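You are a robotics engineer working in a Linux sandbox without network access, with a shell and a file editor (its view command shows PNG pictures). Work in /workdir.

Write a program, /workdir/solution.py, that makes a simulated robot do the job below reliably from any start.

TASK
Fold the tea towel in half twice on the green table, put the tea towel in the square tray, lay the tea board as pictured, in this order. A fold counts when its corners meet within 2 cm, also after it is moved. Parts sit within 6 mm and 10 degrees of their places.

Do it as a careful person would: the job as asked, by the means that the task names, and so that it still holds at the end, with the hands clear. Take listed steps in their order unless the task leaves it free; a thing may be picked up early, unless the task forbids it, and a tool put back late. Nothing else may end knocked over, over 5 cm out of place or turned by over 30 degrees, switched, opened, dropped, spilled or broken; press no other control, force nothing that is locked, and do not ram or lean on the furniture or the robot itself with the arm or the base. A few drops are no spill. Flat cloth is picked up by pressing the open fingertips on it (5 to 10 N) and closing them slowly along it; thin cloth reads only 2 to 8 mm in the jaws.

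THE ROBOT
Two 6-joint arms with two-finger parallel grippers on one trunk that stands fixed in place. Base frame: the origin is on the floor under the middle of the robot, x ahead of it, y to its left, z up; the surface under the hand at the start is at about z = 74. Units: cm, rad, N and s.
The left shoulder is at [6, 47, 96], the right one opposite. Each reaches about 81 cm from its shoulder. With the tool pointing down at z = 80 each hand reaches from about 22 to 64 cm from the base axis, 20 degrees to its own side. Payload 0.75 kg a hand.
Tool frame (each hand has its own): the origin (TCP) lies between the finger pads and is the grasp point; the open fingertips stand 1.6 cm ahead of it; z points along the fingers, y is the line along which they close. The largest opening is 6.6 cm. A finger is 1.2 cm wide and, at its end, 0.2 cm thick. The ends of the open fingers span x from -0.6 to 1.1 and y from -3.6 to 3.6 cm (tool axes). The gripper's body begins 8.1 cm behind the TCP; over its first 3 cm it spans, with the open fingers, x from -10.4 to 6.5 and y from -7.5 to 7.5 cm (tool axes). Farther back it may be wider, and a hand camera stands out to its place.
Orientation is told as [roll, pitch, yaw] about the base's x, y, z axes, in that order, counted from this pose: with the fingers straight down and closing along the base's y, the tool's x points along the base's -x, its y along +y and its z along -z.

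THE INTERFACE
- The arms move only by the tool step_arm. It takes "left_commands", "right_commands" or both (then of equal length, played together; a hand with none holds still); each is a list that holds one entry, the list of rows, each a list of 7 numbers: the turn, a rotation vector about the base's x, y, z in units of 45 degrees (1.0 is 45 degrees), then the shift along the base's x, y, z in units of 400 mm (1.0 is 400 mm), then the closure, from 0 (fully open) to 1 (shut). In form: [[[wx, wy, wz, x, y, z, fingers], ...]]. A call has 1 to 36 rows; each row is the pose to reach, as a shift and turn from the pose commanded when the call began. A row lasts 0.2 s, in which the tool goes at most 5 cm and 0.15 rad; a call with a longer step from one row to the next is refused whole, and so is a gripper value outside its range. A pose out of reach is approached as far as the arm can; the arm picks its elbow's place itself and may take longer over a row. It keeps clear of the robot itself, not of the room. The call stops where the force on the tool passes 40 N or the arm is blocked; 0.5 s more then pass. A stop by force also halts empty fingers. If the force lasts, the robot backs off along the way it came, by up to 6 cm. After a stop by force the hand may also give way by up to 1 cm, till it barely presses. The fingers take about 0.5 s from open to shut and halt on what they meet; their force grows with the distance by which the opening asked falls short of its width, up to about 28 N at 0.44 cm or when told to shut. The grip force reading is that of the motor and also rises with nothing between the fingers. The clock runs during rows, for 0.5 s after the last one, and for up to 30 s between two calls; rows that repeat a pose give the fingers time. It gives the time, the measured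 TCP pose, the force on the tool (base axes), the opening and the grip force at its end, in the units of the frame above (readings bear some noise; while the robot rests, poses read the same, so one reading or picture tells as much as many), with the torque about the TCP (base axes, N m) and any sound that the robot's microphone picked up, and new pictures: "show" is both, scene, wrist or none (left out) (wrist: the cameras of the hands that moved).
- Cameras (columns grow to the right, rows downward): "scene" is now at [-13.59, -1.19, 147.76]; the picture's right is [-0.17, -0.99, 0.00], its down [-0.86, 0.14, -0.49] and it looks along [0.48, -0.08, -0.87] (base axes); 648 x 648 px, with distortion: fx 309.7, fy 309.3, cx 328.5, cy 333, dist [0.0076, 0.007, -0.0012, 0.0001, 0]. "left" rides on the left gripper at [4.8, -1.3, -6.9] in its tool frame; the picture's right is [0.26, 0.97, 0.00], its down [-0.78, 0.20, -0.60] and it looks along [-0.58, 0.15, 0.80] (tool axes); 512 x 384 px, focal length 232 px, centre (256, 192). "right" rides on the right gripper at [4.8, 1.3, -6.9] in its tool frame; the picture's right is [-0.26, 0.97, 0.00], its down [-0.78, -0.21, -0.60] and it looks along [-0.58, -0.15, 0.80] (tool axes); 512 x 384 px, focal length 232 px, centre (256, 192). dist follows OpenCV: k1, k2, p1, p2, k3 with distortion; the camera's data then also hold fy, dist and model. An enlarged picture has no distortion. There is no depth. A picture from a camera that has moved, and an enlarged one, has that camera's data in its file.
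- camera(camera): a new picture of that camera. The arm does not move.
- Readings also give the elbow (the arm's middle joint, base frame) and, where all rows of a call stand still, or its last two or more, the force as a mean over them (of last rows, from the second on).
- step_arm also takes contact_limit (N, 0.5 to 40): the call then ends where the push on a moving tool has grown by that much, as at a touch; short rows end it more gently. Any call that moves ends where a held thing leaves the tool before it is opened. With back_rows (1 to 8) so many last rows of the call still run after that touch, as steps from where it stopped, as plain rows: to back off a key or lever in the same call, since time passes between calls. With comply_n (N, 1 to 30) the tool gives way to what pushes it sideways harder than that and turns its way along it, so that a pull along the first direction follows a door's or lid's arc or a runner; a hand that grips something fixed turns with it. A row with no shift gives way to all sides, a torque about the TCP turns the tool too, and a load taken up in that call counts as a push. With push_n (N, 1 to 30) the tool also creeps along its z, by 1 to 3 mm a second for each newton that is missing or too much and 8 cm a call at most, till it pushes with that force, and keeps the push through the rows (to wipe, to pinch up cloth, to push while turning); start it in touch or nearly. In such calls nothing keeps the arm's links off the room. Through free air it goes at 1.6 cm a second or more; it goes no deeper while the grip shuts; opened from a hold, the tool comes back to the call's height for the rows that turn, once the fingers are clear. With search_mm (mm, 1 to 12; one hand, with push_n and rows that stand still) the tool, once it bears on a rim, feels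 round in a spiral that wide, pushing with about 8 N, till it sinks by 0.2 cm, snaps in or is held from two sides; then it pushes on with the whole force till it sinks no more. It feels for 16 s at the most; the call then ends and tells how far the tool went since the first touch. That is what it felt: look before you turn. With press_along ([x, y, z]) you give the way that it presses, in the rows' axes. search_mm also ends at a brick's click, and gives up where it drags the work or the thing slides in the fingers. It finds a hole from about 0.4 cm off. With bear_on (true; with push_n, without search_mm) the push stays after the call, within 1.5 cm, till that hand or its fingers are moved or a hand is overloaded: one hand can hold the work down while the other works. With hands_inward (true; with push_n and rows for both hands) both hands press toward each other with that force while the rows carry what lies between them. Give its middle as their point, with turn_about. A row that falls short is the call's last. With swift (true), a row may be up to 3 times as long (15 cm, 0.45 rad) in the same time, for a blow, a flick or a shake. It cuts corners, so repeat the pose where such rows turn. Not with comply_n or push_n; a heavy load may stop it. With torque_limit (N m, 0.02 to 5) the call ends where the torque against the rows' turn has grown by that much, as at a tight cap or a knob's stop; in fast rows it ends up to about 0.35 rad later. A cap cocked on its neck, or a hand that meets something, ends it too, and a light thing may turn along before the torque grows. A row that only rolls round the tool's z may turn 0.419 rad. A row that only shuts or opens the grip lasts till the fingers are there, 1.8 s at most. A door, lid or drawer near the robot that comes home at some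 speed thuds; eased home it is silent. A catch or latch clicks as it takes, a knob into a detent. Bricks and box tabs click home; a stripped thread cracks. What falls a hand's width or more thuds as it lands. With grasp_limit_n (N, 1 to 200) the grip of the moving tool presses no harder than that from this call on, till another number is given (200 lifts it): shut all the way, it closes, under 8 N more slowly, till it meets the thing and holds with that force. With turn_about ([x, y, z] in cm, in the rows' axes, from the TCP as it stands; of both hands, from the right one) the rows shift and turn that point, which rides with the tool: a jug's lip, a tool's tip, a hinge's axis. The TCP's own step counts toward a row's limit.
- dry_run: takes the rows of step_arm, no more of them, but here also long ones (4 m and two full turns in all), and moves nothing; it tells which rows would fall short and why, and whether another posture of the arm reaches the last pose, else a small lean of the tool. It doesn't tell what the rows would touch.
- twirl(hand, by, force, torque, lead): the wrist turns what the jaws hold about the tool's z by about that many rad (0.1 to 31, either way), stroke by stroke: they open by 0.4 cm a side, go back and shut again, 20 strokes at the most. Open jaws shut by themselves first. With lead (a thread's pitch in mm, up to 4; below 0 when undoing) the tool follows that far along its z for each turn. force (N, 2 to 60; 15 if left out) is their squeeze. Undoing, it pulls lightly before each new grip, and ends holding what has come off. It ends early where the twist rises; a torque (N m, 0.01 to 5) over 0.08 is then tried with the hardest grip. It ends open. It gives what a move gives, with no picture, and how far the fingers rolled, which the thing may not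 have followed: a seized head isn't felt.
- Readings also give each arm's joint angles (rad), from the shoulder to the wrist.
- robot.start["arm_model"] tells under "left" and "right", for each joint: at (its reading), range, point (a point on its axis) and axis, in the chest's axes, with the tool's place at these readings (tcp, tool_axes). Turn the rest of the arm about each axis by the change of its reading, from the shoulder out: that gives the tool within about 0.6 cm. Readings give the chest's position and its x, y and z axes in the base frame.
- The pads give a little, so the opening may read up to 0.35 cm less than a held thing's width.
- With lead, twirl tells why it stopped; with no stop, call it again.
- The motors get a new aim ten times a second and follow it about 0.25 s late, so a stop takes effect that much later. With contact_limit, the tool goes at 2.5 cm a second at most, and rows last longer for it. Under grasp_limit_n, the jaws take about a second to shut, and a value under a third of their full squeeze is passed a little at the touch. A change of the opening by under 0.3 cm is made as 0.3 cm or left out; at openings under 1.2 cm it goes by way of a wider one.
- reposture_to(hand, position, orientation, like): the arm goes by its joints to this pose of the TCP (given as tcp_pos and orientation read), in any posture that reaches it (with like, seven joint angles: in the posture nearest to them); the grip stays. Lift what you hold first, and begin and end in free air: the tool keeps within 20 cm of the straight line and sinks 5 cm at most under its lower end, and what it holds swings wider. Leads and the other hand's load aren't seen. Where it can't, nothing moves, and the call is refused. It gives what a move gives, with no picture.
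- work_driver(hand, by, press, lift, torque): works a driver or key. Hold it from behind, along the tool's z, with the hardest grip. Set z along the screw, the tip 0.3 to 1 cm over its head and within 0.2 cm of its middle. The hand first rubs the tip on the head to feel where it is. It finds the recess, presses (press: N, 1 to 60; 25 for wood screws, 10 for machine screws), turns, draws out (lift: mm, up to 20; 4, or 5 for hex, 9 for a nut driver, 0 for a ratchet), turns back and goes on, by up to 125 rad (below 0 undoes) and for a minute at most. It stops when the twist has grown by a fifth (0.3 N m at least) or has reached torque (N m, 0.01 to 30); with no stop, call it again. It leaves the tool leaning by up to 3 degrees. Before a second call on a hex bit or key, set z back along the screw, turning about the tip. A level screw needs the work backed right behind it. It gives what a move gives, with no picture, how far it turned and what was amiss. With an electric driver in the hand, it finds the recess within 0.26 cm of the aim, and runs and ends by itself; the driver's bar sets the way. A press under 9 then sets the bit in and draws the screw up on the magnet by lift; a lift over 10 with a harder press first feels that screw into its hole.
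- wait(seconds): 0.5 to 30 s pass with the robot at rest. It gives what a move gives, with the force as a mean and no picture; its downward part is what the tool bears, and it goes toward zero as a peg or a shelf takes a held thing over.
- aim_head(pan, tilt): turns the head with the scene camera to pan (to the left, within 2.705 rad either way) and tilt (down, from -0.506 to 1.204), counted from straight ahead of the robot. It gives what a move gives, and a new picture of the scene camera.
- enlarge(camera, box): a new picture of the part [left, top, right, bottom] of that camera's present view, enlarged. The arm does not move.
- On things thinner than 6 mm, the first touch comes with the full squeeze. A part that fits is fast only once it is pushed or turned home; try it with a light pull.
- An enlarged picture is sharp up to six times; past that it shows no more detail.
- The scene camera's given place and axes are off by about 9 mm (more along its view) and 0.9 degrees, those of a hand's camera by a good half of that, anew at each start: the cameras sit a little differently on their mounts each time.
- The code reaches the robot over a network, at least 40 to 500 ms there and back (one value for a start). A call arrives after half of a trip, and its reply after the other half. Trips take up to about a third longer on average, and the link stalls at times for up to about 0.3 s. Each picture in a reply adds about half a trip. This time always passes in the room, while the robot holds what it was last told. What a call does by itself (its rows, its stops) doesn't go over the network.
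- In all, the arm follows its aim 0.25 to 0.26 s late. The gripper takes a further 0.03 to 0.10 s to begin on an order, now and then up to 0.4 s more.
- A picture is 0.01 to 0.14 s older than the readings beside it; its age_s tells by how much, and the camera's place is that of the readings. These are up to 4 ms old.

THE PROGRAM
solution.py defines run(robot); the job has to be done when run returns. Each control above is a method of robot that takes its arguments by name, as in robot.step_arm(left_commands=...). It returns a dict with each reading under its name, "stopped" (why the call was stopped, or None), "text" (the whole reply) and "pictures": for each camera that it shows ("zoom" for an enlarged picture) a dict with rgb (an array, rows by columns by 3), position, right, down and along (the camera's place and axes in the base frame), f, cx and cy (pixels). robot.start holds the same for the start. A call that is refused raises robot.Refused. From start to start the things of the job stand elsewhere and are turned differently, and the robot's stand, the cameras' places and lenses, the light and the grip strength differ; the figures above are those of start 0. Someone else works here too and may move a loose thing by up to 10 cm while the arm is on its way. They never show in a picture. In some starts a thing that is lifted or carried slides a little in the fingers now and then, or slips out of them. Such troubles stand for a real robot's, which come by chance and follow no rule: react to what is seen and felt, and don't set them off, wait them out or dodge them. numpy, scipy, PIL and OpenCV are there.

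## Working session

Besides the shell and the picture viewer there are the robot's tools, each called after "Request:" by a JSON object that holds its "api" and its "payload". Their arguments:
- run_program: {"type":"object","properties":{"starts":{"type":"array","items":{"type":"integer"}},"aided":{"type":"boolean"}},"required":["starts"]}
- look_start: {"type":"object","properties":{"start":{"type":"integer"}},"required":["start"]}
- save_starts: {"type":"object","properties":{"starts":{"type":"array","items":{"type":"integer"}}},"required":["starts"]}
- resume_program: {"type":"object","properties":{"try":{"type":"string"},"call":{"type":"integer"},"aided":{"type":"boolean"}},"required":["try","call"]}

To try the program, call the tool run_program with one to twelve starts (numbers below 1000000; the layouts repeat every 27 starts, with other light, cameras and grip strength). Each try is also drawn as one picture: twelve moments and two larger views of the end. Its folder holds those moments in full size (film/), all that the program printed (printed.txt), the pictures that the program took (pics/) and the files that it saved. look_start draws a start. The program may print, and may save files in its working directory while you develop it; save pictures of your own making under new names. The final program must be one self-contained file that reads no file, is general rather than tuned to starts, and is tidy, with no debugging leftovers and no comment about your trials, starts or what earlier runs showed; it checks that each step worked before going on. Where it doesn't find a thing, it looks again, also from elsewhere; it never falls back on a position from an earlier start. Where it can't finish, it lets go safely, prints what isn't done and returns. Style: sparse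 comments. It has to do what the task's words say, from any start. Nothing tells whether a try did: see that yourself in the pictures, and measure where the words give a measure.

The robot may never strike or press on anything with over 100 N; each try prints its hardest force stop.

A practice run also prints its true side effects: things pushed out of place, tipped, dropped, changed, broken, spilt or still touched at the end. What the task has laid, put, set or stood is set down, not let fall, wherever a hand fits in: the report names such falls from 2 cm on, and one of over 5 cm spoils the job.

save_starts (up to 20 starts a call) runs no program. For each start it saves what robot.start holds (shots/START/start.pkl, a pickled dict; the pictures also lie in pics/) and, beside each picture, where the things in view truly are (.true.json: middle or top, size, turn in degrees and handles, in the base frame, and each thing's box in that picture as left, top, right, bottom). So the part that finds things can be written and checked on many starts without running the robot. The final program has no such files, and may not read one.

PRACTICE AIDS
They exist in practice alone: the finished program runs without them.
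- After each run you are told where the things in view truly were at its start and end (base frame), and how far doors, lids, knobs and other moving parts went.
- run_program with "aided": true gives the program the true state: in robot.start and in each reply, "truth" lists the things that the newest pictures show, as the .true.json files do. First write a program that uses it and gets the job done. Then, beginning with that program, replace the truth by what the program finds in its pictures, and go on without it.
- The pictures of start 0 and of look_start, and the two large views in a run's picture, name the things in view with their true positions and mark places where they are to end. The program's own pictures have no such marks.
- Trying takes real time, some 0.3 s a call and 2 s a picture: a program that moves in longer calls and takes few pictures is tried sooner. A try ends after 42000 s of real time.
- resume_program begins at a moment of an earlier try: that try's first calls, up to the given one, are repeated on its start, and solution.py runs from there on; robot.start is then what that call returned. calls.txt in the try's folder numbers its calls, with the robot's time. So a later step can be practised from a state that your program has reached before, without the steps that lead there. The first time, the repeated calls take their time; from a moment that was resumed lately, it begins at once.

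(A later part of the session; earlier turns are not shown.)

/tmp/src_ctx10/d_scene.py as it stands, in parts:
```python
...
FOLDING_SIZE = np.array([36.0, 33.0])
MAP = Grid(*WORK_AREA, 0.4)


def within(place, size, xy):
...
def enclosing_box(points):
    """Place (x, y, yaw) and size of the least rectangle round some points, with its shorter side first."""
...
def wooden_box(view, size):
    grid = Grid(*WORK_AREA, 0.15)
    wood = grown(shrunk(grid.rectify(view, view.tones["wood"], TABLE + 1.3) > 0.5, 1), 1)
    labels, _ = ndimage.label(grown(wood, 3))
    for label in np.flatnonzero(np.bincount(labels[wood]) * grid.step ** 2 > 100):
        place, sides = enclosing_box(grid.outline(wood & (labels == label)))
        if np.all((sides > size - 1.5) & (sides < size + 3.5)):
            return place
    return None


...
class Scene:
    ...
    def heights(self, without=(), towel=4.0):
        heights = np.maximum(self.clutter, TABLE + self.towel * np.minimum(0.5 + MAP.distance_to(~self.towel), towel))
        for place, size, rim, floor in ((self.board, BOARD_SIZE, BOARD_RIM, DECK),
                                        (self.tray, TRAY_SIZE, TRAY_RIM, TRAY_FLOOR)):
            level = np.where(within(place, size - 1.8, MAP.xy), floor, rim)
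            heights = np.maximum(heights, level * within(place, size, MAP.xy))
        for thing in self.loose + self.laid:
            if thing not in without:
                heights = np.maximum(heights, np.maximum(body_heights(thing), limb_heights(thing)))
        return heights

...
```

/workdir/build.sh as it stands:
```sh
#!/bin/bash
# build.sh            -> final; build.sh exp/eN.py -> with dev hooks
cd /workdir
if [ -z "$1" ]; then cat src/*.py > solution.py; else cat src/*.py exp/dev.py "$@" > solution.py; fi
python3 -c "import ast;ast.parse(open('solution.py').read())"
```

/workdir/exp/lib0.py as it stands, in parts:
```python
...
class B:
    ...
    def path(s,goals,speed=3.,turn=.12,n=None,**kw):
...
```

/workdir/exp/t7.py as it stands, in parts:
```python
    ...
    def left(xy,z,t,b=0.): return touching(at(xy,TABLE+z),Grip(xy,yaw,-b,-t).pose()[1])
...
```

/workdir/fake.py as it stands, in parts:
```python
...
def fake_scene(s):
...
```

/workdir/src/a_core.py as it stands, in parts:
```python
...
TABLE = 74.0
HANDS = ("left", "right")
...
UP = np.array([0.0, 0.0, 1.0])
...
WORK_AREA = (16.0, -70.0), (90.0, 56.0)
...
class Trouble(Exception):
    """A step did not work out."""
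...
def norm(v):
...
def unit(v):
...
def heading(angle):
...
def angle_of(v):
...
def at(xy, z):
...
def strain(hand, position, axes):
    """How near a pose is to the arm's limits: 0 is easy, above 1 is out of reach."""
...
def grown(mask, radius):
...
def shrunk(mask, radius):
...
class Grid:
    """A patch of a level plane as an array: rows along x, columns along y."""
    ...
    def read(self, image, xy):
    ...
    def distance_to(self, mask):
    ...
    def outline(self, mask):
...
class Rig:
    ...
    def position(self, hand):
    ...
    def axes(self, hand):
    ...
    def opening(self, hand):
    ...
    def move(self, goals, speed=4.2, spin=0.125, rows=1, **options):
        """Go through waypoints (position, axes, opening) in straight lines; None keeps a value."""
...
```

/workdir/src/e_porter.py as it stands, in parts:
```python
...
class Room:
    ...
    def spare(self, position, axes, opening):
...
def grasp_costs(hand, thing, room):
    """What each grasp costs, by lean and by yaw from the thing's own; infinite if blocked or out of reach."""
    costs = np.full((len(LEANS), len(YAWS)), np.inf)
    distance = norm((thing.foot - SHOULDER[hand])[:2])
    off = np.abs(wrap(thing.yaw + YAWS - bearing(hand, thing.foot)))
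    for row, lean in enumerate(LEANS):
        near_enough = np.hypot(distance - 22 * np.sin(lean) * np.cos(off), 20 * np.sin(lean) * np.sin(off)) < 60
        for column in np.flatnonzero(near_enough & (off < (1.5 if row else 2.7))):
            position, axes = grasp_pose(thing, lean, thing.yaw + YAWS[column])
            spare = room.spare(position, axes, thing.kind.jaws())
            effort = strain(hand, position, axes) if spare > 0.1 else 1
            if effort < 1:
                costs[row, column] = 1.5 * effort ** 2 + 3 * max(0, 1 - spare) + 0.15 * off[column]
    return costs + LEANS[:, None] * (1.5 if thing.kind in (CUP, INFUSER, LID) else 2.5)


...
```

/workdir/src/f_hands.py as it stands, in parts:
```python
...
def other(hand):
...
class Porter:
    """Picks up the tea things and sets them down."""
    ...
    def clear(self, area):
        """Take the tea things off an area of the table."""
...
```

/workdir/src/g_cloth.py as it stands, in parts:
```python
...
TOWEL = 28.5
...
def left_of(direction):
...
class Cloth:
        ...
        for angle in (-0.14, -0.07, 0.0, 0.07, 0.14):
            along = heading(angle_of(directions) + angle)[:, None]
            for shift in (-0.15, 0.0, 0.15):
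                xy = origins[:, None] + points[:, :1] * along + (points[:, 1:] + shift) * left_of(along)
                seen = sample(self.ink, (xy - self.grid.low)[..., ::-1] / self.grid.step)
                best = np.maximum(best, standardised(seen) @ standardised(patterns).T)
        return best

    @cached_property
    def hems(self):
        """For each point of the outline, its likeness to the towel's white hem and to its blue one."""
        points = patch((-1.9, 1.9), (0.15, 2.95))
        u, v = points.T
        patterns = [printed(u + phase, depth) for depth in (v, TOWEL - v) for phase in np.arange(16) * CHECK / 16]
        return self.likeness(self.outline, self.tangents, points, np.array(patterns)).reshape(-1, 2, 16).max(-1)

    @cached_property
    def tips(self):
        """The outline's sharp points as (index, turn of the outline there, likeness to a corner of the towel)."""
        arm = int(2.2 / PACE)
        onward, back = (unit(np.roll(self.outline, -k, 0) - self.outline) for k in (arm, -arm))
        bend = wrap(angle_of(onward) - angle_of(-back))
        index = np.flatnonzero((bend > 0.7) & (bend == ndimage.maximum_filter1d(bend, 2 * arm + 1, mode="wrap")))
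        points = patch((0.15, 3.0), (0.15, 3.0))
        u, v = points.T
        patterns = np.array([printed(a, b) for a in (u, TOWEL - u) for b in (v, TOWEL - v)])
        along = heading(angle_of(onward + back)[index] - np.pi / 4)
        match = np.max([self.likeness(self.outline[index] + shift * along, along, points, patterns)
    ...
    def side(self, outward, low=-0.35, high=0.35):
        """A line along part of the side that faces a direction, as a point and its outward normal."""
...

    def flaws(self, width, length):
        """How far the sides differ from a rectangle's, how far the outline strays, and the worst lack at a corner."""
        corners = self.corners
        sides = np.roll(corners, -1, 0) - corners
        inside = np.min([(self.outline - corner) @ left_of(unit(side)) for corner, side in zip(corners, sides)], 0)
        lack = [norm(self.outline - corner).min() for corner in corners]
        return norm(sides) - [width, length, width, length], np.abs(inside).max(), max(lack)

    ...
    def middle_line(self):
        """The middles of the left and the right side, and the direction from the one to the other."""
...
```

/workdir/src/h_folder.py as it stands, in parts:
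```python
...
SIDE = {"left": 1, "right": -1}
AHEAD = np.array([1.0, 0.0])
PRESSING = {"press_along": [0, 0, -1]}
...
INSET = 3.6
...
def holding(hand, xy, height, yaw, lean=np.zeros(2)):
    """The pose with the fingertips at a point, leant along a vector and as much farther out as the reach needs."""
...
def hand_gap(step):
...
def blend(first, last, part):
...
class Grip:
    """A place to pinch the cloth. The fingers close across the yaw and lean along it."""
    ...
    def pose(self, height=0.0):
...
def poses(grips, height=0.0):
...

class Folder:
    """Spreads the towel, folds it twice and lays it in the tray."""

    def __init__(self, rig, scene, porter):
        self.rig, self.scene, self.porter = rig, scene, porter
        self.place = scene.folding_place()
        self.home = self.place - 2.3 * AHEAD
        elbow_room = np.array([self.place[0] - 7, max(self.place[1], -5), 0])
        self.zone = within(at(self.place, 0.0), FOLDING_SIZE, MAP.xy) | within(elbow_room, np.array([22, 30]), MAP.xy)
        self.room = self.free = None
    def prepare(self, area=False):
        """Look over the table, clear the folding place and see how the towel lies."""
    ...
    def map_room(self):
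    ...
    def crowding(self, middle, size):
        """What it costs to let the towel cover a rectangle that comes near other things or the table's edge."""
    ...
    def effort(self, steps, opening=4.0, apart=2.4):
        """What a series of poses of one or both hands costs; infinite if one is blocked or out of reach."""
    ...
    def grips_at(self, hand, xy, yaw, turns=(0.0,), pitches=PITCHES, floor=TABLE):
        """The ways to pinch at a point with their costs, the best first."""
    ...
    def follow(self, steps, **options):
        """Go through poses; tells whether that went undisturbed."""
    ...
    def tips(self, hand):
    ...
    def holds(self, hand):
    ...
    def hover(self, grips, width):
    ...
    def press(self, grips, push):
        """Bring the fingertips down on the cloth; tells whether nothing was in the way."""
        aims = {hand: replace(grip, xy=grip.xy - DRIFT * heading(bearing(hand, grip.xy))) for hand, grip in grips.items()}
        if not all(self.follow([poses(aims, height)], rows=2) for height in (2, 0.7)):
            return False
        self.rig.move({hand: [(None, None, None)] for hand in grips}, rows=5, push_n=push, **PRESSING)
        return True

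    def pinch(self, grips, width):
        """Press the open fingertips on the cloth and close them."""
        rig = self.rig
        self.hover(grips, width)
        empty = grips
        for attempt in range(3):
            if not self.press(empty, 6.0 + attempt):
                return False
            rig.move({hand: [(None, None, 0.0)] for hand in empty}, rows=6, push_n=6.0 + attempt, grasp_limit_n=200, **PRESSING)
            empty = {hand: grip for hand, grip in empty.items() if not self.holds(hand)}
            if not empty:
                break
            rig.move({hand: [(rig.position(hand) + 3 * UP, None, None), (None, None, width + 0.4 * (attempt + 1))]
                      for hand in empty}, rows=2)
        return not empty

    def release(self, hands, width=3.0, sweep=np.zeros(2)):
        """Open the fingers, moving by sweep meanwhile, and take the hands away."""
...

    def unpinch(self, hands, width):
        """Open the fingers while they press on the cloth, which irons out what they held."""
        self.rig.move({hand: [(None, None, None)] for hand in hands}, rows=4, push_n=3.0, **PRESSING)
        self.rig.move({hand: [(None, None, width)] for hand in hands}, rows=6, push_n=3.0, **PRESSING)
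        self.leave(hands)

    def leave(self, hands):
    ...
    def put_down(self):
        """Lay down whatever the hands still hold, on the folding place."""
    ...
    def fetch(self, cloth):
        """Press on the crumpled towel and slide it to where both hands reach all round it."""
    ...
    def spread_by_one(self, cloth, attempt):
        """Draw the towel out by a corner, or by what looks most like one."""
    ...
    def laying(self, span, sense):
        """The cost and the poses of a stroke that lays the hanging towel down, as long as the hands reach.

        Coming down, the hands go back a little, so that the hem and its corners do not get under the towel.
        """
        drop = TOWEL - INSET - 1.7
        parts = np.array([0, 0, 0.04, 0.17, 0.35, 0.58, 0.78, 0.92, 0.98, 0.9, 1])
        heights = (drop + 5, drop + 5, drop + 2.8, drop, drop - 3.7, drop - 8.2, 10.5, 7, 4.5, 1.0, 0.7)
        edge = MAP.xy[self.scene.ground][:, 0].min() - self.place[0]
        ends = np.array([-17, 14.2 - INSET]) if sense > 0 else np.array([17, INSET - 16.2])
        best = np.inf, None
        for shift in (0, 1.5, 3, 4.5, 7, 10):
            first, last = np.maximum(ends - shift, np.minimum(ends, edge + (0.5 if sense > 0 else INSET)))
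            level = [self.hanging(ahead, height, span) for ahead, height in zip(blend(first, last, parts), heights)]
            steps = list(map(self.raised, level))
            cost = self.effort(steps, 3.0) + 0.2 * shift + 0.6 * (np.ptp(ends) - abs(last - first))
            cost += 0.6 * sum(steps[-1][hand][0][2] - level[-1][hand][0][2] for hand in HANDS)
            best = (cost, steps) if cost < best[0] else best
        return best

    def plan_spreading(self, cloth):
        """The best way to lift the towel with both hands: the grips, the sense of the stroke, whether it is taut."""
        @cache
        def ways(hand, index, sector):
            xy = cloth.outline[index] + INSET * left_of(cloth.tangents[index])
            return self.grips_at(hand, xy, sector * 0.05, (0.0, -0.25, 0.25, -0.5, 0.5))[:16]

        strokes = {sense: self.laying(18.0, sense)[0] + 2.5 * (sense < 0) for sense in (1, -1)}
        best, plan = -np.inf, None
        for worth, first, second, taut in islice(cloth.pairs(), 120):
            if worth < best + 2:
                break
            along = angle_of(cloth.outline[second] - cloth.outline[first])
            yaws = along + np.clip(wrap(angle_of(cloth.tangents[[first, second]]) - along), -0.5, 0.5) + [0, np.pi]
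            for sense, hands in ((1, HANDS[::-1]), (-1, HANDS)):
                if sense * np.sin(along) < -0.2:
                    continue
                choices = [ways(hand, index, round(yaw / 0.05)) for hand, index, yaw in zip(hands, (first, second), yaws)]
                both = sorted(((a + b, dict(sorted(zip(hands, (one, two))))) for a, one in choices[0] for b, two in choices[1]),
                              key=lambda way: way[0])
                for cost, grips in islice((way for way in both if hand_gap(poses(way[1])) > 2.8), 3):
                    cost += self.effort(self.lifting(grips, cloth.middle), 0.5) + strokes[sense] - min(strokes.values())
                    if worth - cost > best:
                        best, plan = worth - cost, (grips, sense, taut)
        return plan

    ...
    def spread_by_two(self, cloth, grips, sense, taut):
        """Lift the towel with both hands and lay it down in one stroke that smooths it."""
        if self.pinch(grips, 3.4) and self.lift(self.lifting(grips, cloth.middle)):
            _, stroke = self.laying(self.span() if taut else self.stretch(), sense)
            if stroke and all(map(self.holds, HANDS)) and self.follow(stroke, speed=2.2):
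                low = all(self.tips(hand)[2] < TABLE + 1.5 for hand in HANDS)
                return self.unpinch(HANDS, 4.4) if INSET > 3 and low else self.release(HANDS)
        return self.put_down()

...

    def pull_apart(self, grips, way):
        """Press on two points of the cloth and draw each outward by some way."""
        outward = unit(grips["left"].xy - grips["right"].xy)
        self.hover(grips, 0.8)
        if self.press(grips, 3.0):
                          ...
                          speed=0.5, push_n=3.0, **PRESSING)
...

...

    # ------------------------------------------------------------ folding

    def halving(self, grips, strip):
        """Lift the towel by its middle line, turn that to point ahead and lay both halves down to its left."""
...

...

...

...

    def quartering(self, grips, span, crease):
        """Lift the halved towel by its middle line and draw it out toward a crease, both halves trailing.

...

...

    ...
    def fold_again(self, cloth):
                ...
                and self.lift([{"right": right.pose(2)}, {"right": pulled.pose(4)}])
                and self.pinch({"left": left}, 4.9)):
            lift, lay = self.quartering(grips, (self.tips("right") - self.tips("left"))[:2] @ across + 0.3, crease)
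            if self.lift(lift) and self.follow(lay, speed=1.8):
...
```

```bash
cd /workdir && ./build.sh && timeout 500 python3 an60.py 060 2>&1 | cut -c1-190 | head -70
```

```text
060:0/s112.png A0.86 sides [-0.2 -4.6 -0.7 -3.2] stray 1.3 lack 0.5 match [0.96 0.97 0.56 0.72] err [0.2 0.2 0.2 2.5] z [0.2 0.1 0.1 0.1]
060:0/s135.png A0.91 sides [-0.3 -4.6  0.4 -0.2] stray 2.3 lack 1.5 match [0.97 0.96 0.94 0.83] err [0.5 0.1 0.1 0.8] z [0.7 0.1 0.1 1.1]
060:0/s153.png A0.85 sides [ 0.2 -5.2 -0.1 -3.5] stray 1.1 lack 1.4 match [0.96 0.96 0.93 0.59] err [0.3 0.2 0.1 0.4] z [0.8 0.2 0.1 0.3]
060:0/s171.png A0.90 sides [-1.  -2.1  0.5 -3.1] stray 1.6 lack 1.5 match [0.87 0.95 0.94 0.79] err [0.7 0.2 0.1 0.9] z [0.9 0.2 0.1 1.3]
060:0/s189.png A0.84 sides [ 0.4 -4.1 -1.1 -4. ] stray 1.0 lack 1.2 match [0.95 0.97 0.93 0.66] err [0.4 0.2 0.  2.6] z [0.8 0.2 0.1 0.1]
060:1/s134.png A0.72 sides [-0.3 -7.3  0.  -6.6] stray 3.0 lack 2.4 match [0.94 0.58 0.65 0.64] err [0.2 2.4 2.  3.1] z [0.2 0.1 0.1 0.1]
060:1/s153.png A0.92 sides [ 0.1 -3.1 -0.4 -0. ] stray 2.6 lack 1.8 match [0.97 0.52 0.79 0.91] err [0.3 2.7 1.2 0.3] z [0.1 0.1 1.3 0.3]
060:1/s170.png A0.85 sides [ 0.1 -3.6 -0.2 -4.4] stray 1.7 lack 2.3 match [0.97 0.86 0.78 0.84] err [0.2 0.2 0.1 8.1] z [0.1 0.1 0.1 0.1]
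060:1/s193.png A0.94 sides [ 0.2 -3.5  0.1  0.9] stray 1.4 lack 1.7 match [0.96 0.5  0.96 0.92] err [0.3 1.7 0.2 0.4] z [0.2 0.1 0.2 0.3]
060:1/s211.png A0.79 sides [ 0.2 -5.8  0.2 -5.9] stray 1.4 lack 1.2 match [0.97 0.84 0.58 0.55] err [0.3 0.3 0.4 1.7] z [0.2 0.1 0.5 0.1]
060:14/s121.png A0.96 sides [-0.4 -1.5  0.3 -0.7] stray 0.6 lack 0.5 match [0.96 0.85 0.75 0.71] err [0.4 0.6 0.2 0.5] z [0.1 1.  0.2 0.1]
060:18/s109.png A0.90 sides [-0.4 -3.7  0.3 -1.8] stray 1.3 lack 1.5 match [0.94 0.97 0.5  0.89] err [0.6 0.2 2.2 0.2] z [0.1 0.1 0.1 0.1]
060:18/s147.png A0.76 sides [ -0.7   1.3  -2.3 -12. ] stray 3.8 lack 2.4 match [0.56 0.95 0.87 0.95] err [0.2 0.2 0.1 0.4] z [0.1 0.1 0.1 0.3]
060:18/s167.png A0.92 sides [-0.  -1.7 -1.4 -1.3] stray 1.5 lack 2.0 match [0.94 0.96 0.84 0.59] err [0.5 0.3 0.1 0.2] z [0.3 0.1 0.1 0.1]
060:23/s130.png A0.74 sides [-0.2 -7.6 -0.4 -7.5] stray 1.5 lack 0.8 match [0.95 0.96 0.58 0.61] err [0.2 0.2 2.  3.7] z [0.1 0.1 0.3 0.1]
060:23/s152.png A0.90 sides [-0.5 -3.8  0.1 -0.8] stray 1.4 lack 1.2 match [0.97 0.54 0.97 0.95] err [0.1 3.3 0.2 0.2] z [0.1 0.1 0.1 0.1]
060:24/s146.png A0.90 sides [-0.5 -2.9  0.3 -2.6] stray 0.9 lack 1.3 match [0.95 0.97 0.95 0.61] err [0.5 0.3 0.1 2.2] z [0.2 0.1 0.1 0.1]
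060:24/s168.png A0.87 sides [-0.4 -1.3  0.3 -5.1] stray 1.4 lack 2.1 match [0.47 0.96 0.96 0.73] err [0.5 0.3 0.1 1. ] z [0.1 0.1 0.1 0.1]
060:24/s185.png A0.86 sides [-0.4 -3.7 -0.3 -3.5] stray 1.8 lack 1.9 match [0.93 0.96 0.52 0.82] err [0.6 0.3 3.7 2.5] z [0.3 0.1 0.1 0.1]
060:24/s204.png A0.84 sides [-0.1 -6.2  0.4 -3. ] stray 0.7 lack 1.1 match [0.81 0.92 0.95 0.74] err [0.5 0.7 0.  1.1] z [0.1 1.  0.1 0.1]
060:24/s221.png A0.91 sides [-0.2 -2.7  0.1 -2. ] stray 2.0 lack 2.6 match [0.94 0.97 0.66 0.84] err [0.7 0.3 0.1 2.2] z [0.4 0.4 0.1 0.1]
060:24/s238.png A0.93 sides [-1.4 -2.1  0.3 -0.5] stray 1.2 lack 1.4 match [0.93 0.95 0.96 0.78] err [0.4 0.5 0.2 1. ] z [0.2 0.5 0.1 0.1]
060:3/s128.png A0.94 sides [-0.2 -3.3 -0.2  0.4] stray 1.5 lack 2.0 match [0.95 0.95 0.82 0.87] err [0.9 0.5 2.6 0.4] z [0.1 0.2 0.3 0.1]
060:3/s145.png A0.96 sides [-0.6 -0.4  0.1 -1.1] stray 1.8 lack 0.8 match [0.89 0.89 0.96 0.95] err [1.  0.5 0.3 1. ] z [0.1 0.1 0.1 0.4]
060:3/s162.png A0.92 sides [ 0.  -1.4 -0.7 -2.3] stray 1.0 lack 1.2 match [0.89 0.96 0.81 0.86] err [1.4 0.4 0.6 3.6] z [0.7 0.1 0.1 0.1]
060:3/s179.png A0.78 sides [ 0.1 -4.4  0.3 -9. ] stray 4.1 lack 0.8 match [0.68 0.45 0.87 0.88] err [0.9 1.  3.1 3.5] z [0.5 1.4 0.1 0.1]
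060:3/s196.png A0.80 sides [-2.4 -1.4 -4.4 -3.5] stray 1.5 lack 2.0 match [0.81 0.57 0.65 0.82] err [0.8 2.4 1.7 0.9] z [0.1 0.1 1.1 0.2]
060:4/s148.png A0.81 sides [-0.2 -6.3  0.2 -5. ] stray 0.6 lack 0.6 match [0.94 0.97 0.87 0.76] err [0.3 0.2 0.1 0.1] z [0.1 0.1 0.1 0.1]
060:4/s171.png A0.96 sides [-0.4 -1.  -0.1 -0.4] stray 1.3 lack 1.5 match [0.96 0.95 0.97 0.95] err [0.2 0.2 0.3 0.2] z [0.1 0.1 0.1 0.1]
060:5/s126.png A0.88 sides [-0.4 -4.6 -0.  -2.1] stray 1.3 lack 1.8 match [0.95 0.96 0.67 0.87] err [0.2 0.1 0.9 0.2] z [0.2 0.1 0.1 0.1]
060:5/s149.png A0.88 sides [-1.1 -3.3  0.3 -2.2] stray 2.3 lack 1.0 match [0.89 0.61 0.95 0.97] err [0.2 3.3 0.2 0.2] z [0.1 0.1 0.1 0.1]
060:5/s166.png A0.88 sides [-0.  -3.9 -0.2 -3. ] stray 0.9 lack 1.0 match [0.98 0.97 0.5  0.49] err [0.2 0.1 1.  0.1] z [0.4 0.2 0.1 0.1]
060:5/s184.png A0.88 sides [-0.8 -1.6  0.2 -4.3] stray 1.6 lack 1.3 match [0.86 0.97 0.97 0.94] err [0.4 0.1 0.3 0.1] z [0.9 0.1 0.1 0.3]
060:5/s201.png A0.88 sides [-0.1 -5.1  0.1 -2.1] stray 1.3 lack 1.6 match [0.97 0.97 0.55 0.63] err [0.2 0.  2.1 0.2] z [0.1 0.1 0.1 0.1]
060:7/s128.png A0.90 sides [-0.4 -4.3  0.6 -1.6] stray 0.9 lack 1.0 match [0.95 0.96 0.94 0.75] err [0.1 0.1 0.2 0.3] z [0.2 0.2 0.1 0.1]
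060:7/s146.png A0.85 sides [-0.5 -3.9  0.3 -2. ] stray 3.3 lack 1.8 match [0.94 0.86 0.96 0.95] err [0.3 0.2 0.2 0.3] z [0.1 0.2 0.1 0.1]
060:7/s164.png A0.92 sides [ 0.  -2.8 -0.4 -1.6] stray 1.0 lack 0.8 match [0.95 0.97 0.96 0.73] err [0.2 0.1 0.2 0.2] z [0.1 0.3 0.1 0.1]
060:7/s181.png A0.87 sides [-1.1 -4.1  0.3 -1.7] stray 2.6 lack 1.0 match [0.96 0.97 0.97 0.96] err [0.3 0.1 0.2 0.3] z [0.1 0.3 0.1 0.1]
060:7/s199.png A0.90 sides [-0.1 -3.7 -0.2 -1.8] stray 1.0 lack 0.8 match [0.96 0.96 0.97 0.68] err [0.1 0.2 0.3 0.2] z [0.1 0.3 0.1 0.1]
060:9/s124.png A0.93 sides [-0.7 -2.2  0.2 -1.8] stray 1.2 lack 0.2 match [0.95 0.96 0.73 0.77] err [0.3 0.1 0.3 1.6] z [0.3 0.1 0.1 0.1]
060:9/s141.png A0.93 sides [-0.7 -1.8  0.3 -1.5] stray 1.5 lack 1.1 match [0.73 0.95 0.95 0.96] err [0.1 0.2 0.2 0.3] z [0.1 0.4 0.1 0.2]
```

```bash
cd /workdir && python3 - <<'EOF'
import re
def sub(path, old, new):
    s=open(path).read(); assert s.count(old)==1,(path,old,s.count(old)); open(path,'w').write(s.replace(old,new))
H='src/h_folder.py'
# press / pinch
sub(H,'''        self.rig.move({hand: [(None, None, None)] for hand in grips}, rows=5, push_n=push, **PRESSING)
        return True
''','''        self.rig.move({hand: [(None, None, None)] for hand in grips}, rows=5, push_n=push, **PRESSING)
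        return all(self.tips(hand)[2] < grip.floor + 2.6 for hand, grip in grips.items())
''')
sub(H,'''    def pinch(self, grips, width):
        """Press the open fingertips on the cloth and close them."""''','''    def pinch(self, grips, width, least=0.08):
        """Press the open fingertips on the cloth and close them, till they hold at least some thickness."""''')
sub(H,'''            rig.move({hand: [(None, None, 0.0)] for hand in empty}, rows=6, push_n=6.0 + attempt, grasp_limit_n=200, **PRESSING)
            empty = {hand: grip for hand, grip in empty.items() if not self.holds(hand)}
''','''            for _ in range(3):
                if not rig.move({hand: [(None, None, 0.0)] for hand in empty}, rows=6, push_n=6.0 + attempt, grasp_limit_n=200, **PRESSING):
                    break
            empty = {hand: grip for hand, grip in empty.items() if not self.holds(hand) or rig.opening(hand) < least}
''')
sub(H,'''    def unpinch(self, hands, width):
        """Open the fingers while they press on the cloth, which irons out what they held."""
        self.rig.move({hand: [(None, None, None)] for hand in hands}, rows=4, push_n=3.0, **PRESSING)
        self.rig.move({hand: [(None, None, width)] for hand in hands}, rows=6, push_n=3.0, **PRESSING)
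        self.leave(hands)
''','''    def unpinch(self, sweep):
        """Open the fingers while they press on the cloth and sweep on, which irons out what they held."""
        rig = self.rig
        ends = {hand: rig.position(hand) + at(sweep, 0.0) for hand in HANDS}
        low = [hand for hand in HANDS if self.tips(hand)[2] < TABLE + 2
               and self.room.spare(ends[hand] - (self.tips(hand)[2] - TABLE - 0.5) * UP, rig.axes(hand), 4.0) > 0.3]
        if len(low) < 2:
            rig.move({hand: [(None, None, 3.0)] for hand in HANDS if hand not in low}, rows=4)
        if low:
            rig.move({hand: [(None, None, None)] for hand in low}, rows=4, push_n=3.0, **PRESSING)
            rig.move({hand: [(ends[hand] + (rig.position(hand) - ends[hand]) * UP, None, 4.0)] for hand in low},
                     rows=6, push_n=3.0, **PRESSING)
        self.leave(HANDS)
''')
sub(H,'''        parts = np.array([0, 0, 0.04, 0.17, 0.35, 0.58, 0.78, 0.92, 0.98, 0.9, 1])
        heights = (drop + 5, drop + 5, drop + 2.8, drop, drop - 3.7, drop - 8.2, 10.5, 7, 4.5, 1.0, 0.7)
        edge = MAP.xy[self.scene.ground][:, 0].min() - self.place[0]
        ends = np.array([-17, 14.2 - INSET]) if sense > 0 else np.array([17, INSET - 16.2])
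''','''        parts = np.array([0, 0, 0.04, 0.17, 0.35, 0.58, 0.78, 0.88, 0.93, 0.9, 1])
        heights = (drop + 5, drop + 5, drop + 2.8, drop, drop - 3.7, drop - 8.2, 10.5, 7.5, 5, 1.4, 1.0)
        edge = MAP.xy[self.scene.ground][:, 0].min() - self.place[0]
        ends = sense * np.array([-17, 9.3])
''')
sub(H,'edge + (0.5 if sense > 0 else INSET)','edge + (0.5 if sense > 0 else 8.5)')
sub(H,'''                low = all(self.tips(hand)[2] < TABLE + 1.5 for hand in HANDS)
                return self.unpinch(HANDS, 4.4) if INSET > 3 and low else self.release(HANDS)
''','''                return self.unpinch(2.2 * sense * AHEAD)
''')
sub(H,'''                choices = [ways(hand, index, round(yaw / 0.05)) for hand, index, yaw in zip(hands, (first, second), yaws)]
                both = sorted(((a + b, dict(sorted(zip(hands, (one, two))))) for a, one in choices[0] for b, two in choices[1]),
                              key=lambda way: way[0])
                for cost, grips in islice((way for way in both if hand_gap(poses(way[1])) > 2.8), 3):
''','''                choices = {hand: ways(hand, index, round(yaw / 0.05)) for hand, index, yaw in zip(hands, (first, second), yaws)}
                for cost, grips in islice(together(**choices), 3):
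''')
sub(H,'''class Folder:
''','''def together(left, right, gap=2.8):
    """Join the costed grips of two hands into pairs that keep clear of each other, the best first."""
    pairs = sorted(((a + b, {"left": one, "right": two}) for a, one in left for b, two in right), key=lambda pair: pair[0])
    return (pair for pair in pairs if hand_gap(poses(pair[1])) > gap)


class Folder:
''')
s=open(H).read()
a=s.index('    def pull_apart('); b=s.index('    # ------------------------------------------------------------ folding')
s=s[:a]+'''    def slide(self, grips, shifts):
        """Press fingertips on the cloth and slide each by its shift."""
        rig = self.rig
        self.hover(grips, 0.8)
        if self.press(grips, 3.0):
            rig.move({hand: [(rig.position(hand) + at(shift, 0.0), None, None)] for hand, shift in shifts.items()},
                     speed=0.5, push_n=3.0, **PRESSING)
        self.leave(list(grips))

    def smooth(self, cloth):
        """Pull the ends of a side apart that lie too near to each other; tells whether there is such a side."""
        points = cloth.ends + 2.2 * unit(cloth.middle - cloth.ends)
        lack = norm(cloth.ends - cloth.corners)
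        touches = [{hand: self.touches(hand, point)[:12] for hand in HANDS} for point in points]
        plans = []
        for first, second in permutations(range(4), 2):
            slack, outward = TOWEL - norm(cloth.ends[first] - cloth.ends[second]), unit(points[first] - points[second])
            if (first - second) % 2 == 0 or slack < 0.8:
                continue
            for cost, grips in islice(together(touches[first]["left"], touches[second]["right"], 4.0), int(outward @ [-0.5, 1] > 0)):
                plans.append((0.3 * cost - slack, grips, {hand: side * (slack / 2 + 1.2) * outward for hand, side in SIDE.items()}))
            for hand in HANDS:
                for cost, grip in touches[first][hand][:1]:
                    way = min(slack, 6) + 1.0
                    plans.append((4 + 0.3 * cost - 0.5 * slack - 0.5 * (outward @ AHEAD) - 0.2 * lack[first], {hand: grip}, {hand: way * outward}))
        plans = [plan for plan in sorted(plans, key=lambda plan: plan[0])
                 if self.effort([{hand: replace(grip, xy=grip.xy + 0.6 * plan[2][hand]).pose() for hand, grip in plan[1].items()}], 0.8) < np.inf]
        if plans:
            self.slide(*plans[0][1:])
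        return bool(plans)

    def lies_flat(self, cloth, leniency):
        if cloth.area < 0.9 * TOWEL ** 2:
            return False
        _, stray, lack = cloth.flaws(TOWEL, TOWEL)
        slack = TOWEL - norm(cloth.ends - np.roll(cloth.ends, 1, 0))
        return slack.max() < 0.9 * leniency and stray < 1.2 * leniency and lack < 1.3 * leniency

    def spread(self):
        cloth = self.prepare()
        if cloth.area < 0.6 * TOWEL ** 2 and self.fetch(cloth):
            cloth = self.prepare()
        for attempt in range(10):
            for pulls in range(5):
                if self.lies_flat(cloth, 1 + 0.15 * attempt + 0.1 * pulls):
                    return cloth
                if pulls == 4 or not cloth.is_open or not self.smooth(cloth):
                    break
                cloth = self.prepare()
            if self.lies_flat(cloth, 1.4 + 0.15 * attempt):
                return cloth
            plan = self.plan_spreading(cloth)
            if plan:
                self.spread_by_two(cloth, *plan)
            else:
                self.spread_by_one(cloth, attempt)
            cloth = self.prepare()
        raise Trouble("the towel could not be spread")

'''+s[b:]
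a=s.index('    def halving('); b=s.index('    def quartering(')
s=s[:a]+'''    def halving(self, grips, strip, far):
        """Lift the towel by its middle line, turn that till one hand is ahead and lay both halves down to its left."""
        near = other(far)
        centre, chord = (grips[near].xy + grips[far].xy) / 2, grips[far].xy - grips[near].xy

        def step(xy, height, part):
            yaw = blend(angle_of(chord), 0.0, part)
            return {hand: holding(hand, xy + SIDE[hand] * SIDE[far] * (norm(chord) / 2 - 0.2) * heading(yaw), height, yaw,
                                  blend(grips[hand].lean, 0.4 * (hand == near) * heading(yaw), part))
                    for hand in HANDS}

        start = strip + [0, 9.5]
        lift = [step(centre, height, 0) for height in (3, 10, 16)]
        lift += [step(blend(centre, start, part), 16, part) for part in (*np.linspace(0.1, 1, 10), 1, 1)]
        stroke = ((8, 13), (2, 8.5), (-3, 4), (-6.5, 1.5), (-6.6, 0.7))
        return lift, [step(strip + [0, y], height, 1) for y, height in stroke]

    def fold_once(self, cloth, far="right"):
        middles, across = cloth.middle_line()
        grips = {}
        for hand, middle in zip(HANDS, middles):
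            ways = self.grips_at(hand, middle + 1.9 * SIDE[hand] * across - 0.6 * SIDE[far] * left_of(across),
                                 angle_of(-SIDE[far] * across))
            if not ways:
                return False
            grips[hand] = ways[0][1]
        plans = []
        for shift in np.arange(-8, 8.1, 2):
            strip = self.home + [0, shift]
            lift, lay = self.halving(grips, strip, far)
            later = self.effort([{hand: Grip(strip + [0, 5 * side], -side * np.pi / 2, 0.6).pose() for hand, side in SIDE.items()}],
                                apart=1.0)
            later = min(later, 20) + self.crowding(strip + [0, 1], (TOWEL, 16)) + 0.05 * abs(shift)
            plans.append((self.effort([poses(grips)] + lift + lay, 3.0) + later, lift, lay))
        cost, lift, lay = min(plans, key=lambda plan: plan[0])
        if cost < np.inf and self.pinch(grips, 3.0) and self.lift(lift) and self.follow(lay, speed=1.5):
            self.release(HANDS)
            return True
        self.put_down()
        return False

'''+s[b:]
open(H,'w').write(s)
sub(H,'and self.pinch({"left": left}, 4.9)):','and self.pinch({"left": left}, 4.9, 0.27)):')
sub(H,'[:2] @ across + 0.3, crease)','[:2] @ across + 0.9, crease)')
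G='src/g_cloth.py'
sub(G,'''    def flaws(self''','''    @cached_property
    def ends(self):
        """For each of the corners, the tip of the outline near it that is most like a corner of the towel."""
        index, _, match = map(np.array, zip(*self.tips))
        return self.outline[index[np.argmax(match - 0.08 * cdist(self.corners, self.outline[index]), 1)]]

    @property
    def is_open(self):
        """Whether it lies spread out but for some pleats."""
        return self.area > 0.76 * TOWEL ** 2 and norm(self.ends - np.roll(self.ends, 1, 0)).min() > TOWEL - 9

    def flaws(self''')
D='src/d_scene.py'
sub(D,'''    labels, _ = ndimage.label(grown(wood, 3))
    for label in np.flatnonzero(np.bincount(labels[wood]) * grid.step ** 2 > 100):
        place, sides = enclosing_box(grid.outline(wood & (labels == label)))
        if np.all((sides > size - 1.5) & (sides < size + 3.5)):
            return place
    return None
''','''    broad = grown(shrunk(ndimage.binary_fill_holes(grown(wood, 3)), 17), 22)
    for part in (wood & broad, wood):
        labels, _ = ndimage.label(grown(part, 3))
        for label in np.flatnonzero(np.bincount(labels[part]) * grid.step ** 2 > 100):
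            place, sides = enclosing_box(grid.outline(part & (labels == label)))
            if np.all((sides > size - 1.5) & (sides < size + 3.5)):
                return place
    return None
''')
sub(D,'''MAP = Grid(*WORK_AREA, 0.4)
''','''MAP = Grid(*WORK_AREA, 0.4)
OWN_BODY = 82.3 * (MAP.xy[..., 0] < 18.3)
''')
sub(D,'''        heights = np.maximum(self.clutter, TABLE + self.towel * np.minimum(0.5 + MAP.distance_to(~self.towel), towel))
''','''        heights = TABLE + self.towel * np.minimum(0.5 + MAP.distance_to(~self.towel), towel)
        heights = np.max([heights, self.clutter, OWN_BODY], 0)
''')
sub('src/e_porter.py','near_enough & (off < (1.5 if row else 2.7))','near_enough & (off < (1.5 if row and distance > 40 else 2.7))')
EOF
./build.sh && cat ff.py | head -60; grep -n "WORK_AREA" src/*.py | head -20
```

```text
from fake import *
import sys
np.set_printoptions(precision=1,suppress=True)
class FC:
    def __init__(s,c,l,w): s.corners=np.array([c+[-l/2,w/2],c+[-l/2,-w/2],c+[l/2,-w/2],c+[l/2,w/2]]); s.c=c; s.w=w
    def middle_line(s,*a): return [s.c+[0,s.w/2],s.c-[0,s.w/2]],np.array([0,-1.])
tiles=[]
for s in map(int,sys.argv[1:]):
    t0=time.time(); S=fake_scene(s); P=Porter(None,S); S.survey=lambda:None
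    def carry(t,p,pl): t.foot=p.foot; print('.',end=''); return True
    P.carry=carry; F=Folder(None,S,P); P.clear(F.zone); F.map_room(); out=[]
    st={}
    def pinch(g,w): st.setdefault('g',{}).update(g); st['ok']=1; return True
    def follow(steps,**k): st['last']=steps[-1]; return True
    F.pinch=pinch; F.follow=follow; F.lift=follow; F.release=lambda *a:None; F.put_down=lambda:None
    F.tips=lambda h:at(st['g'][h].xy,TABLE)
    tip=lambda h:st['last'][h][0]+st['last'][h][1]@PAD
    for sense in (1,-1):
        c_,L_=F.laying(19,sense); out.append('lay%d c%.1f '%(sense,c_)+('none' if L_ is None else '%.0f>%.0f'%tuple((x['left'][0]+x['left'][1]@PAD)[0]-F.place[0] for x in (L_[0],L_[-1]))+' z%.1f'%((L_[-1]['left'][0]+L_[-1]['left'][1]@PAD)[2]-TABLE)))
        if sense==1: lx=(L_[-1]['left'][0]+L_[-1]['left'][1]@PAD)[0]-F.place[0]-10.6
    im=np.zeros(MAP.shape+(3,),np.uint8); im[S.ground]=(70,110,70)
    if not F.fold_once(FC(F.place+[lx,0],28.5,28.5)): out.append('H1 FAIL')
    else:
        c=(tip('left')+tip('right'))[:2]/2+[0,5.6]; out.append(f'strip {c-F.place}')
        if not F.fold_again(FC(c,28.5,14.3)): out.append('H2 FAIL')
        else:
            c=(tip('left')+tip('right'))[:2]/2-[5.5,0]; out.append(f'sq {c-F.place}'); cost,grip,steps,swept,on=F.plan_drawing(c,AHEAD)
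            if cost==np.inf: out.append('TRAY FAIL')
            else:
                out.append(f'tray c{cost:.1f} p{np.degrees(grip.pitch):.0f} on{np.degrees(angle_of(on)):.0f}/{np.degrees(wrap(4*S.tray[2])/4)+90:.0f} in{len(P.standing_in(swept))} lean{max(np.degrees(np.arccos(-x["left"][1][2,2])) for x in steps):.0f}'); im[swept]=(160,160,160)
                for x in steps: im[MAP.index((x['left'][0]+x['left'][1]@PAD))]=(0,0,255)
    h=S.heights(towel=0); im[h>TABLE]=im[h>TABLE]//2+np.clip((h[h>TABLE]-TABLE)*20+30,0,127)[:,None].astype(np.uint8)*np.array([0,1,1],np.uint8)
    im=np.ascontiguousarray(im[::-1,::-1]); cv2.putText(im,f'{s}',(2,14),0,.5,(255,255,255)); cv2.imwrite(f'/tmp/ff{s:02d}.png',im)
    print(s,F.place,' | '.join(out),round(time.time()-t0),flush=True)
src/a_core.py:24:WORK_AREA = (16.0, -70.0), (90.0, 56.0)
src/a_core.py:203:        colours = Grid(*WORK_AREA, 0.5).rectify(self, self.rgb, TABLE).reshape(-1, 3).astype(np.float32)
src/b_board.py:172:    board, _ = search_board(panorama, Grid(*WORK_AREA, 0.2), np.radians(np.arange(0, 360, 3)))
src/d_scene.py:9:MAP = Grid(*WORK_AREA, 0.4)
src/d_scene.py:24:    grid = Grid(*WORK_AREA, 0.15)
src/d_scene.py:71:        known = self.spot(view, *WORK_AREA)
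```

```bash
cd /workdir && sed -i 's/def pinch(g,w):/def pinch(g,w,l=0):/; s/if not F.fold_once(FC(F.place+\[lx,0\],28.5,28.5)):/if not F.fold_once(FC(F.place+[lx,0],28.5,28.5),__import__("os").environ.get("FAR","right")):/' ff.py && cat fake.py && (FAR=left timeout 560 python3 ff.py 0 1 3 4 5 7 9 14 > /tmp/o1.txt 2>&1 & FAR=right timeout 560 python3 ff.py 0 1 3 4 18 21 23 24 > /tmp/o2.txt 2>&1; wait; cat /tmp/o1.txt /tmp/o2.txt)
```

```text
from L import *
from plans import things
import time
KN={'cup stand':STAND,'celadon cup':CUP,'small clay pot':POT,'steel infuser':INFUSER,'clay lid':LID}
def fake_scene(s):
    T=things(s); S=Scene.__new__(Scene); S.loose=[]; S.laid=[]; S.clutter=np.full(MAP.shape,TABLE)
    for t in T:
        n=t['name']; c=t.get('centre',t.get('top')); pl=np.array([c[0],c[1],np.radians(t.get('yaw',0))])
        if n in KN: S.loose.append(Thing(KN[n],at(c,TABLE),pl[2] if 'pot' in n else 0.))
        elif n=='basket': S.tray=pl
        elif 'tea board' in n: S.board=pl
        elif n=='green table': S.ground=within(pl,np.array(t['size'])+[0,2.5],MAP.xy); tab=c
        elif 'towel' in n:
            S.towel=fill_hull(np.zeros(MAP.shape,np.uint8),np.stack(MAP.index(np.array(t['corners']+t['own_corners'])),-1)[:,::-1])>0
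    S.clutter[(MAP.xy[...,0]>tab[0]+14)&(MAP.xy[...,1]>tab[1]-44)&(MAP.xy[...,1]<tab[1]-2)]=TABLE+30
    S.clutter[(MAP.xy[...,1]>tab[1]+23)]=TABLE+2
    return S
def goals(b):
    G=[Thing(STAND,at(on_board(b,r),DECK)) for r in STAND_RINGS]; G.sort(key=lambda g:g.foot[1])
    G+=[Thing(CUP,g.foot+.8*UP) for g in G]; p=at(on_board(b,POT_RING),DECK)
    return G+[Thing(POT,p,b[2]),Thing(INFUSER,p+2.25*UP),Thing(LID,p+5.3*UP)]
if __name__=='__main__':
  for s in range(27):
    t0=time.time(); S=fake_scene(s); S.towel[:]=False; P=Porter(None,S); out=[]
    for g in goals(S.board):
        c=[t for t in S.loose if t.kind is g.kind]
        if not c: out.append('MISSING'); continue
        t=min(c,key=lambda t:norm(t.foot-g.foot)); o=''
        for k in range(4):
            stop,pl=P.next_leg(t,g) or (None,None)
            if stop is None: o+='FAIL'; break
            r=carry_route(S,t,stop,pl); o+=f'{pl.hand[0]}{np.degrees(pl.lean):.0f}({pl.cost:.1f},h{max(x[0][2] for x in r)-grasp_pose(Thing(t.kind,at([0,0],TABLE)),pl.lean,0)[0][2]:.0f},s{max(strain(pl.hand,*x[:2]) for x in r):.1f})'; t.foot,t.yaw=stop.foot,stop.yaw
            if stop is g: break
        S.loose.remove(t); S.laid.append(t); out.append(g.kind.name[-3:]+':'+o)
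    print(s,' '.join(out),round(time.time()-t0),flush=True)
...0 [44.  -4.4] lay1 c0.5 -17>9 z1.0 | lay-1 c0.9 17>-9 z1.0 | strip [-2.3  3. ] | sq [-9.  0.] | tray c1.6 p22 on78/89 in0 lean32 4
....1 [ 44.  -12.8] lay1 c1.0 -17>9 z1.5 | lay-1 c1.2 17>-9 z1.0 | H1 FAIL 3
....3 [44.  0.] lay1 c0.1 -17>9 z1.0 | lay-1 c0.8 17>-9 z1.0 | strip [-2.3  1. ] | sq [-6. -6.] | tray c5.3 p36 on68/108 in0 lean42 4
.....4 [44.   7.6] lay1 c0.6 -17>9 z1.0 | lay-1 c1.0 17>-9 z1.0 | strip [-2.3 -1. ] | sq [-9. -6.] | tray c1.6 p12 on95/95 in0 lean26 5
....5 [ 43.6 -15.6] lay1 c1.3 -18>8 z1.5 | lay-1 c1.3 17>-9 z1.0 | H1 FAIL 3
...7 [48.4 -0.4] lay1 c0.5 -17>9 z1.0 | lay-1 c1.5 14>-12 z1.0 | strip [-2.3  3. ] | H2 FAIL 4
....9 [44. -4.] lay1 c0.5 -17>9 z1.0 | lay-1 c0.9 17>-9 z1.0 | strip [-2.3  5. ] | sq [-7.5  3. ] | tray c1.6 p22 on84/95 in0 lean32 6
...14 [43.6  0. ] lay1 c0.1 -17>9 z1.0 | lay-1 c0.9 17>-9 z1.0 | strip [-2.3  1. ] | sq [-6.  0.] | tray c1.5 p22 on81/92 in0 lean32 3
...0 [44.  -4.4] lay1 c0.5 -17>9 z1.0 | lay-1 c0.9 17>-9 z1.0 | strip [-2.3  1. ] | sq [-9.  0.] | tray c1.6 p22 on78/89 in0 lean32 4
....1 [ 44.  -12.8] lay1 c1.0 -17>9 z1.5 | lay-1 c1.2 17>-9 z1.0 | H1 FAIL 3
....3 [44.  0.] lay1 c0.1 -17>9 z1.0 | lay-1 c0.8 17>-9 z1.0 | strip [-2.3 -1. ] | sq [-6. -6.] | tray c5.3 p36 on68/108 in0 lean42 4
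.....4 [44.   7.6] lay1 c0.6 -17>9 z1.0 | lay-1 c1.0 17>-9 z1.0 | strip [-2.3 -5. ] | sq [-9. -6.] | tray c1.6 p12 on95/95 in0 lean26 5
...18 [ 43.6 -14.4] lay1 c1.0 -17>9 z1.5 | lay-1 c1.3 17>-9 z1.0 | H1 FAIL 2
...21 [44.  -3.6] lay1 c0.5 -17>9 z1.0 | lay-1 c0.9 17>-9 z1.0 | strip [-2.3  1. ] | sq [-9. -3.] | tray c4.1 p30 on93/84 in1 lean38 4
....23 [ 43.6 -20.8] lay1 c3.1 -18>8 z4.0 | lay-1 c3.0 14>-11 z1.0 | H1 FAIL 3
.....24 [ 44.  -15.2] lay1 c1.3 -18>8 z1.5 | lay-1 c1.3 17>-9 z1.0 | H1 FAIL 4
```

```bash
cd /workdir && cat > /tmp/dbg.py <<'EOF'
import sys; sys.path.insert(0,'/workdir')
from fake import *
np.set_printoptions(precision=1,suppress=True,linewidth=200)
s=int(sys.argv[1]); far=sys.argv[2]
S=fake_scene(s); P=Porter(None,S); S.survey=lambda:None
def carry(t,p,pl): t.foot=p.foot; return True
P.carry=carry; F=Folder(None,S,P); P.clear(F.zone); F.map_room()
c=F.place+[-1.3,0]; middles=[c+[0,14.25],c-[0,14.25]]; across=np.array([0,-1.])
grips={}
for hand,middle in zip(HANDS,middles):
    ways=F.grips_at(hand, middle + 1.9 * SIDE[hand] * across - 0.6 * SIDE[far] * left_of(across),angle_of(-SIDE[far] * across))
    print(hand,ways[:1]); grips[hand]=ways[0][1]
for shift in (-4,0,4,8):
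    lift,lay=F.halving(grips,F.home+[0,shift],far)
    print('shift',shift)
    for h in HANDS:
        print(h,'strain',np.array([strain(h,*x[h]) for x in lift+lay]))
        print(h,'spare',np.array([F.room.spare(*x[h],3.0) for x in lift+lay]))
    print('gap',np.array([hand_gap(x) for x in lift+lay]))
EOF
python3 /tmp/dbg.py 1 right; python3 /tmp/dbg.py 1 left | head -14
```

```text
left [(np.float64(0.3839724354387525), Grip(xy=array([43.3, -0.4]), yaw=np.float64(-1.5707963267948966), pitch=np.float64(0.3839724354387525), tilt=0.0, floor=74.0))]
right [(np.float64(0.0), Grip(xy=array([ 43.3, -25.1]), yaw=np.float64(-1.5707963267948966), pitch=np.float64(0.0), tilt=0.0, floor=74.0))]
shift -4
left strain [0.  0.1 0.4 0.  0.  0.  0.  0.  0.  0.  0.  0.1 0.6 0.6 0.6 0.6 0.6 0.7 1.4 1.6]
left spare [20.5 21.5 21.5 23.1 25.1 27.1 28.3 29.5 30.7 32.3 33.9 35.1 36.7 36.7 36.7 36.7 10.9 -0.5 -1.  -1. ]
right strain [0.  0.  0.  0.  0.  0.  0.  0.1 0.4 0.5 0.5 0.6 0.6 0.6 0.6 0.5 0.5 0.1 0.  0. ]
right spare [21.4 21.5 21.5 19.1 17.1 15.4 12.3  9.9  8.3  7.9  7.9  8.7  9.5  9.5  9.5  8.7  6.7  5.5  5.5  5.5]
gap [11.9 11.9 11.9 11.8 11.7 11.5 11.4 11.2 10.8 10.1  9.4  8.9  8.3  8.3  8.3  9.3 12.7 14.5 15.8 15.9]
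shift 0
left strain [0.  0.1 0.4 0.  0.  0.  0.  0.  0.  0.  0.  0.  0.  0.  0.  0.1 0.6 0.6 0.8 0.9]
left spare [20.5 21.5 21.5 23.1 25.1 27.1 28.3 29.5 30.7 32.3 33.9 35.1 36.3 36.3 36.3 36.3 11.4  0.7 -0.9 -0.9]
right strain [0.  0.  0.  0.  0.  0.  0.  0.4 0.4 0.5 0.6 0.6 0.7 0.7 0.7 0.6 0.5 0.5 0.2 0.2]
right spare [21.4 21.5 21.5 19.1 17.1 15.2 12.3  9.9  9.1  8.7  9.1  9.9 10.7 10.7 10.7  9.9  7.9  5.9  5.5  5.5]
gap [11.9 11.9 11.9 11.8 11.7 11.5 11.4 11.2 10.5  9.7  9.   8.2  7.1  7.1  7.1  7.8 10.7 13.3 14.4 14.5]
shift 4
left strain [0.  0.1 0.4 0.  0.  0.  0.  0.  0.  0.  0.  0.  0.  0.  0.  0.  0.3 0.6 0.7 0.6]
left spare [20.5 21.5 21.5 23.1 25.1 27.1 28.3 29.5 30.7 32.3 33.9 35.1 36.3 36.3 36.3 36.3 36.3  1.6 -0.5 -0.9]
right strain [0.  0.  0.  0.  0.  0.  0.1 0.4 0.4 0.5 0.6 0.6 0.7 0.7 0.7 0.6 0.6 0.5 0.5 0.4]
right spare [21.4 21.5 21.5 19.1 17.1 15.1 12.3 10.3  9.9  9.5  9.9 11.1 11.9 11.9 11.9 11.1  9.1  7.1  6.3  6.3]
gap [11.9 11.9 11.9 11.8 11.7 11.5 11.4 11.  10.3  9.4  8.4  7.2  5.4  5.4  5.4  6.4  8.8 11.3 13.1 13.1]
shift 8
left strain [0.  0.1 0.4 0.  0.  0.  0.  0.  0.  0.  0.  0.  0.  0.  0.  0.  0.  0.5 0.6 0.6]
left spare [20.5 21.5 21.5 23.1 25.1 27.1 28.3 29.5 30.7 32.3 33.9 35.1 36.3 36.3 36.3 36.3 36.3  2.   1.1 -0.1]
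right strain [0.  0.  0.  0.  0.  0.  0.3 0.4 0.5 0.6 0.6 0.7 0.7 0.7 0.7 0.7 0.6 0.6 0.5 0.5]
right spare [21.4 21.5 21.5 19.1 17.1 15.1 12.3 11.1 10.3 10.3 11.1 11.9 12.3 12.3 12.3 11.9 10.3  8.3  7.5  7.1]
gap [11.9 11.9 11.9 11.8 11.7 11.5 11.4 10.9 10.2  9.1  8.2  6.5  5.   5.   5.   5.2  7.6  9.5 11.1 11.3]
left [(np.float64(0.3154856786427117), Grip(xy=array([42.1, -0.4]), yaw=np.float64(1.5707963267948966), pitch=np.float64(-0.20943951023931956), tilt=0.0, floor=74.0))]
right [(np.float64(0.0), Grip(xy=array([ 42.1, -25.1]), yaw=np.float64(1.5707963267948966), pitch=np.float64(0.0), tilt=0.0, floor=74.0))]
shift -4
left strain [0.3 0.4 0.4 0.4 0.4 0.5 0.5 0.6 0.6 0.6 0.7 0.7 0.8 0.8 0.8 0.8 1.3 3.6 3.8 3.9]
left spare [ 4.7 22.7 23.1 21.1 19.1 17.9 15.9 14.3 13.1 12.7 12.3 13.1 12.7 12.7 12.7 13.1 14.3 -1.  -1.  -1. ]
right strain [0.  0.  0.  0.  0.  0.  0.  0.  0.  0.  0.  0.  0.  0.  0.  0.  0.  0.  0.2 0.3]
right spare [20.2 22.7 22.7 24.3 25.9 27.9 28.7 29.9 31.1 32.7 33.9 35.5 36.3 36.3 36.3 36.3 36.3  2.   1.5  1.5]
gap [ 8.3  8.3  9.   9.8 10.3 10.7 10.7 10.3  9.8  9.   7.8  6.3  5.   5.   5.   5.3  7.1  8.   8.2  8.2]
shift 0
left strain [0.3 0.4 0.4 0.4 0.4 0.5 0.5 0.5 0.6 0.6 0.7 0.7 0.7 0.7 0.7 0.7 0.8 3.5 3.9 4. ]
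left spare [ 4.7 22.7 23.1 21.1 19.1 17.9 15.5 13.9 12.7 11.9 11.9 11.9 12.3 12.3 12.3 12.3 13.5 -1.  -1.  -1. ]
right strain [0. 0. 0. 0. 0. 0. 0. 0. 0. 0. 0. 0. 0. 0. 0. 0. 0. 0. 0. 0.]
right spare [20.2 22.7 22.7 24.3 25.9 27.9 28.7 29.9 31.1 32.7 33.9 35.5 36.3 36.3 36.3 36.3 36.3  2.   1.5  1.5]
gap [ 8.3  8.3  9.   9.7 10.1 10.4 10.5 10.1  9.4  8.6  7.9  6.4  5.1  5.1  5.1  5.1  6.   7.8  8.   8. ]
```

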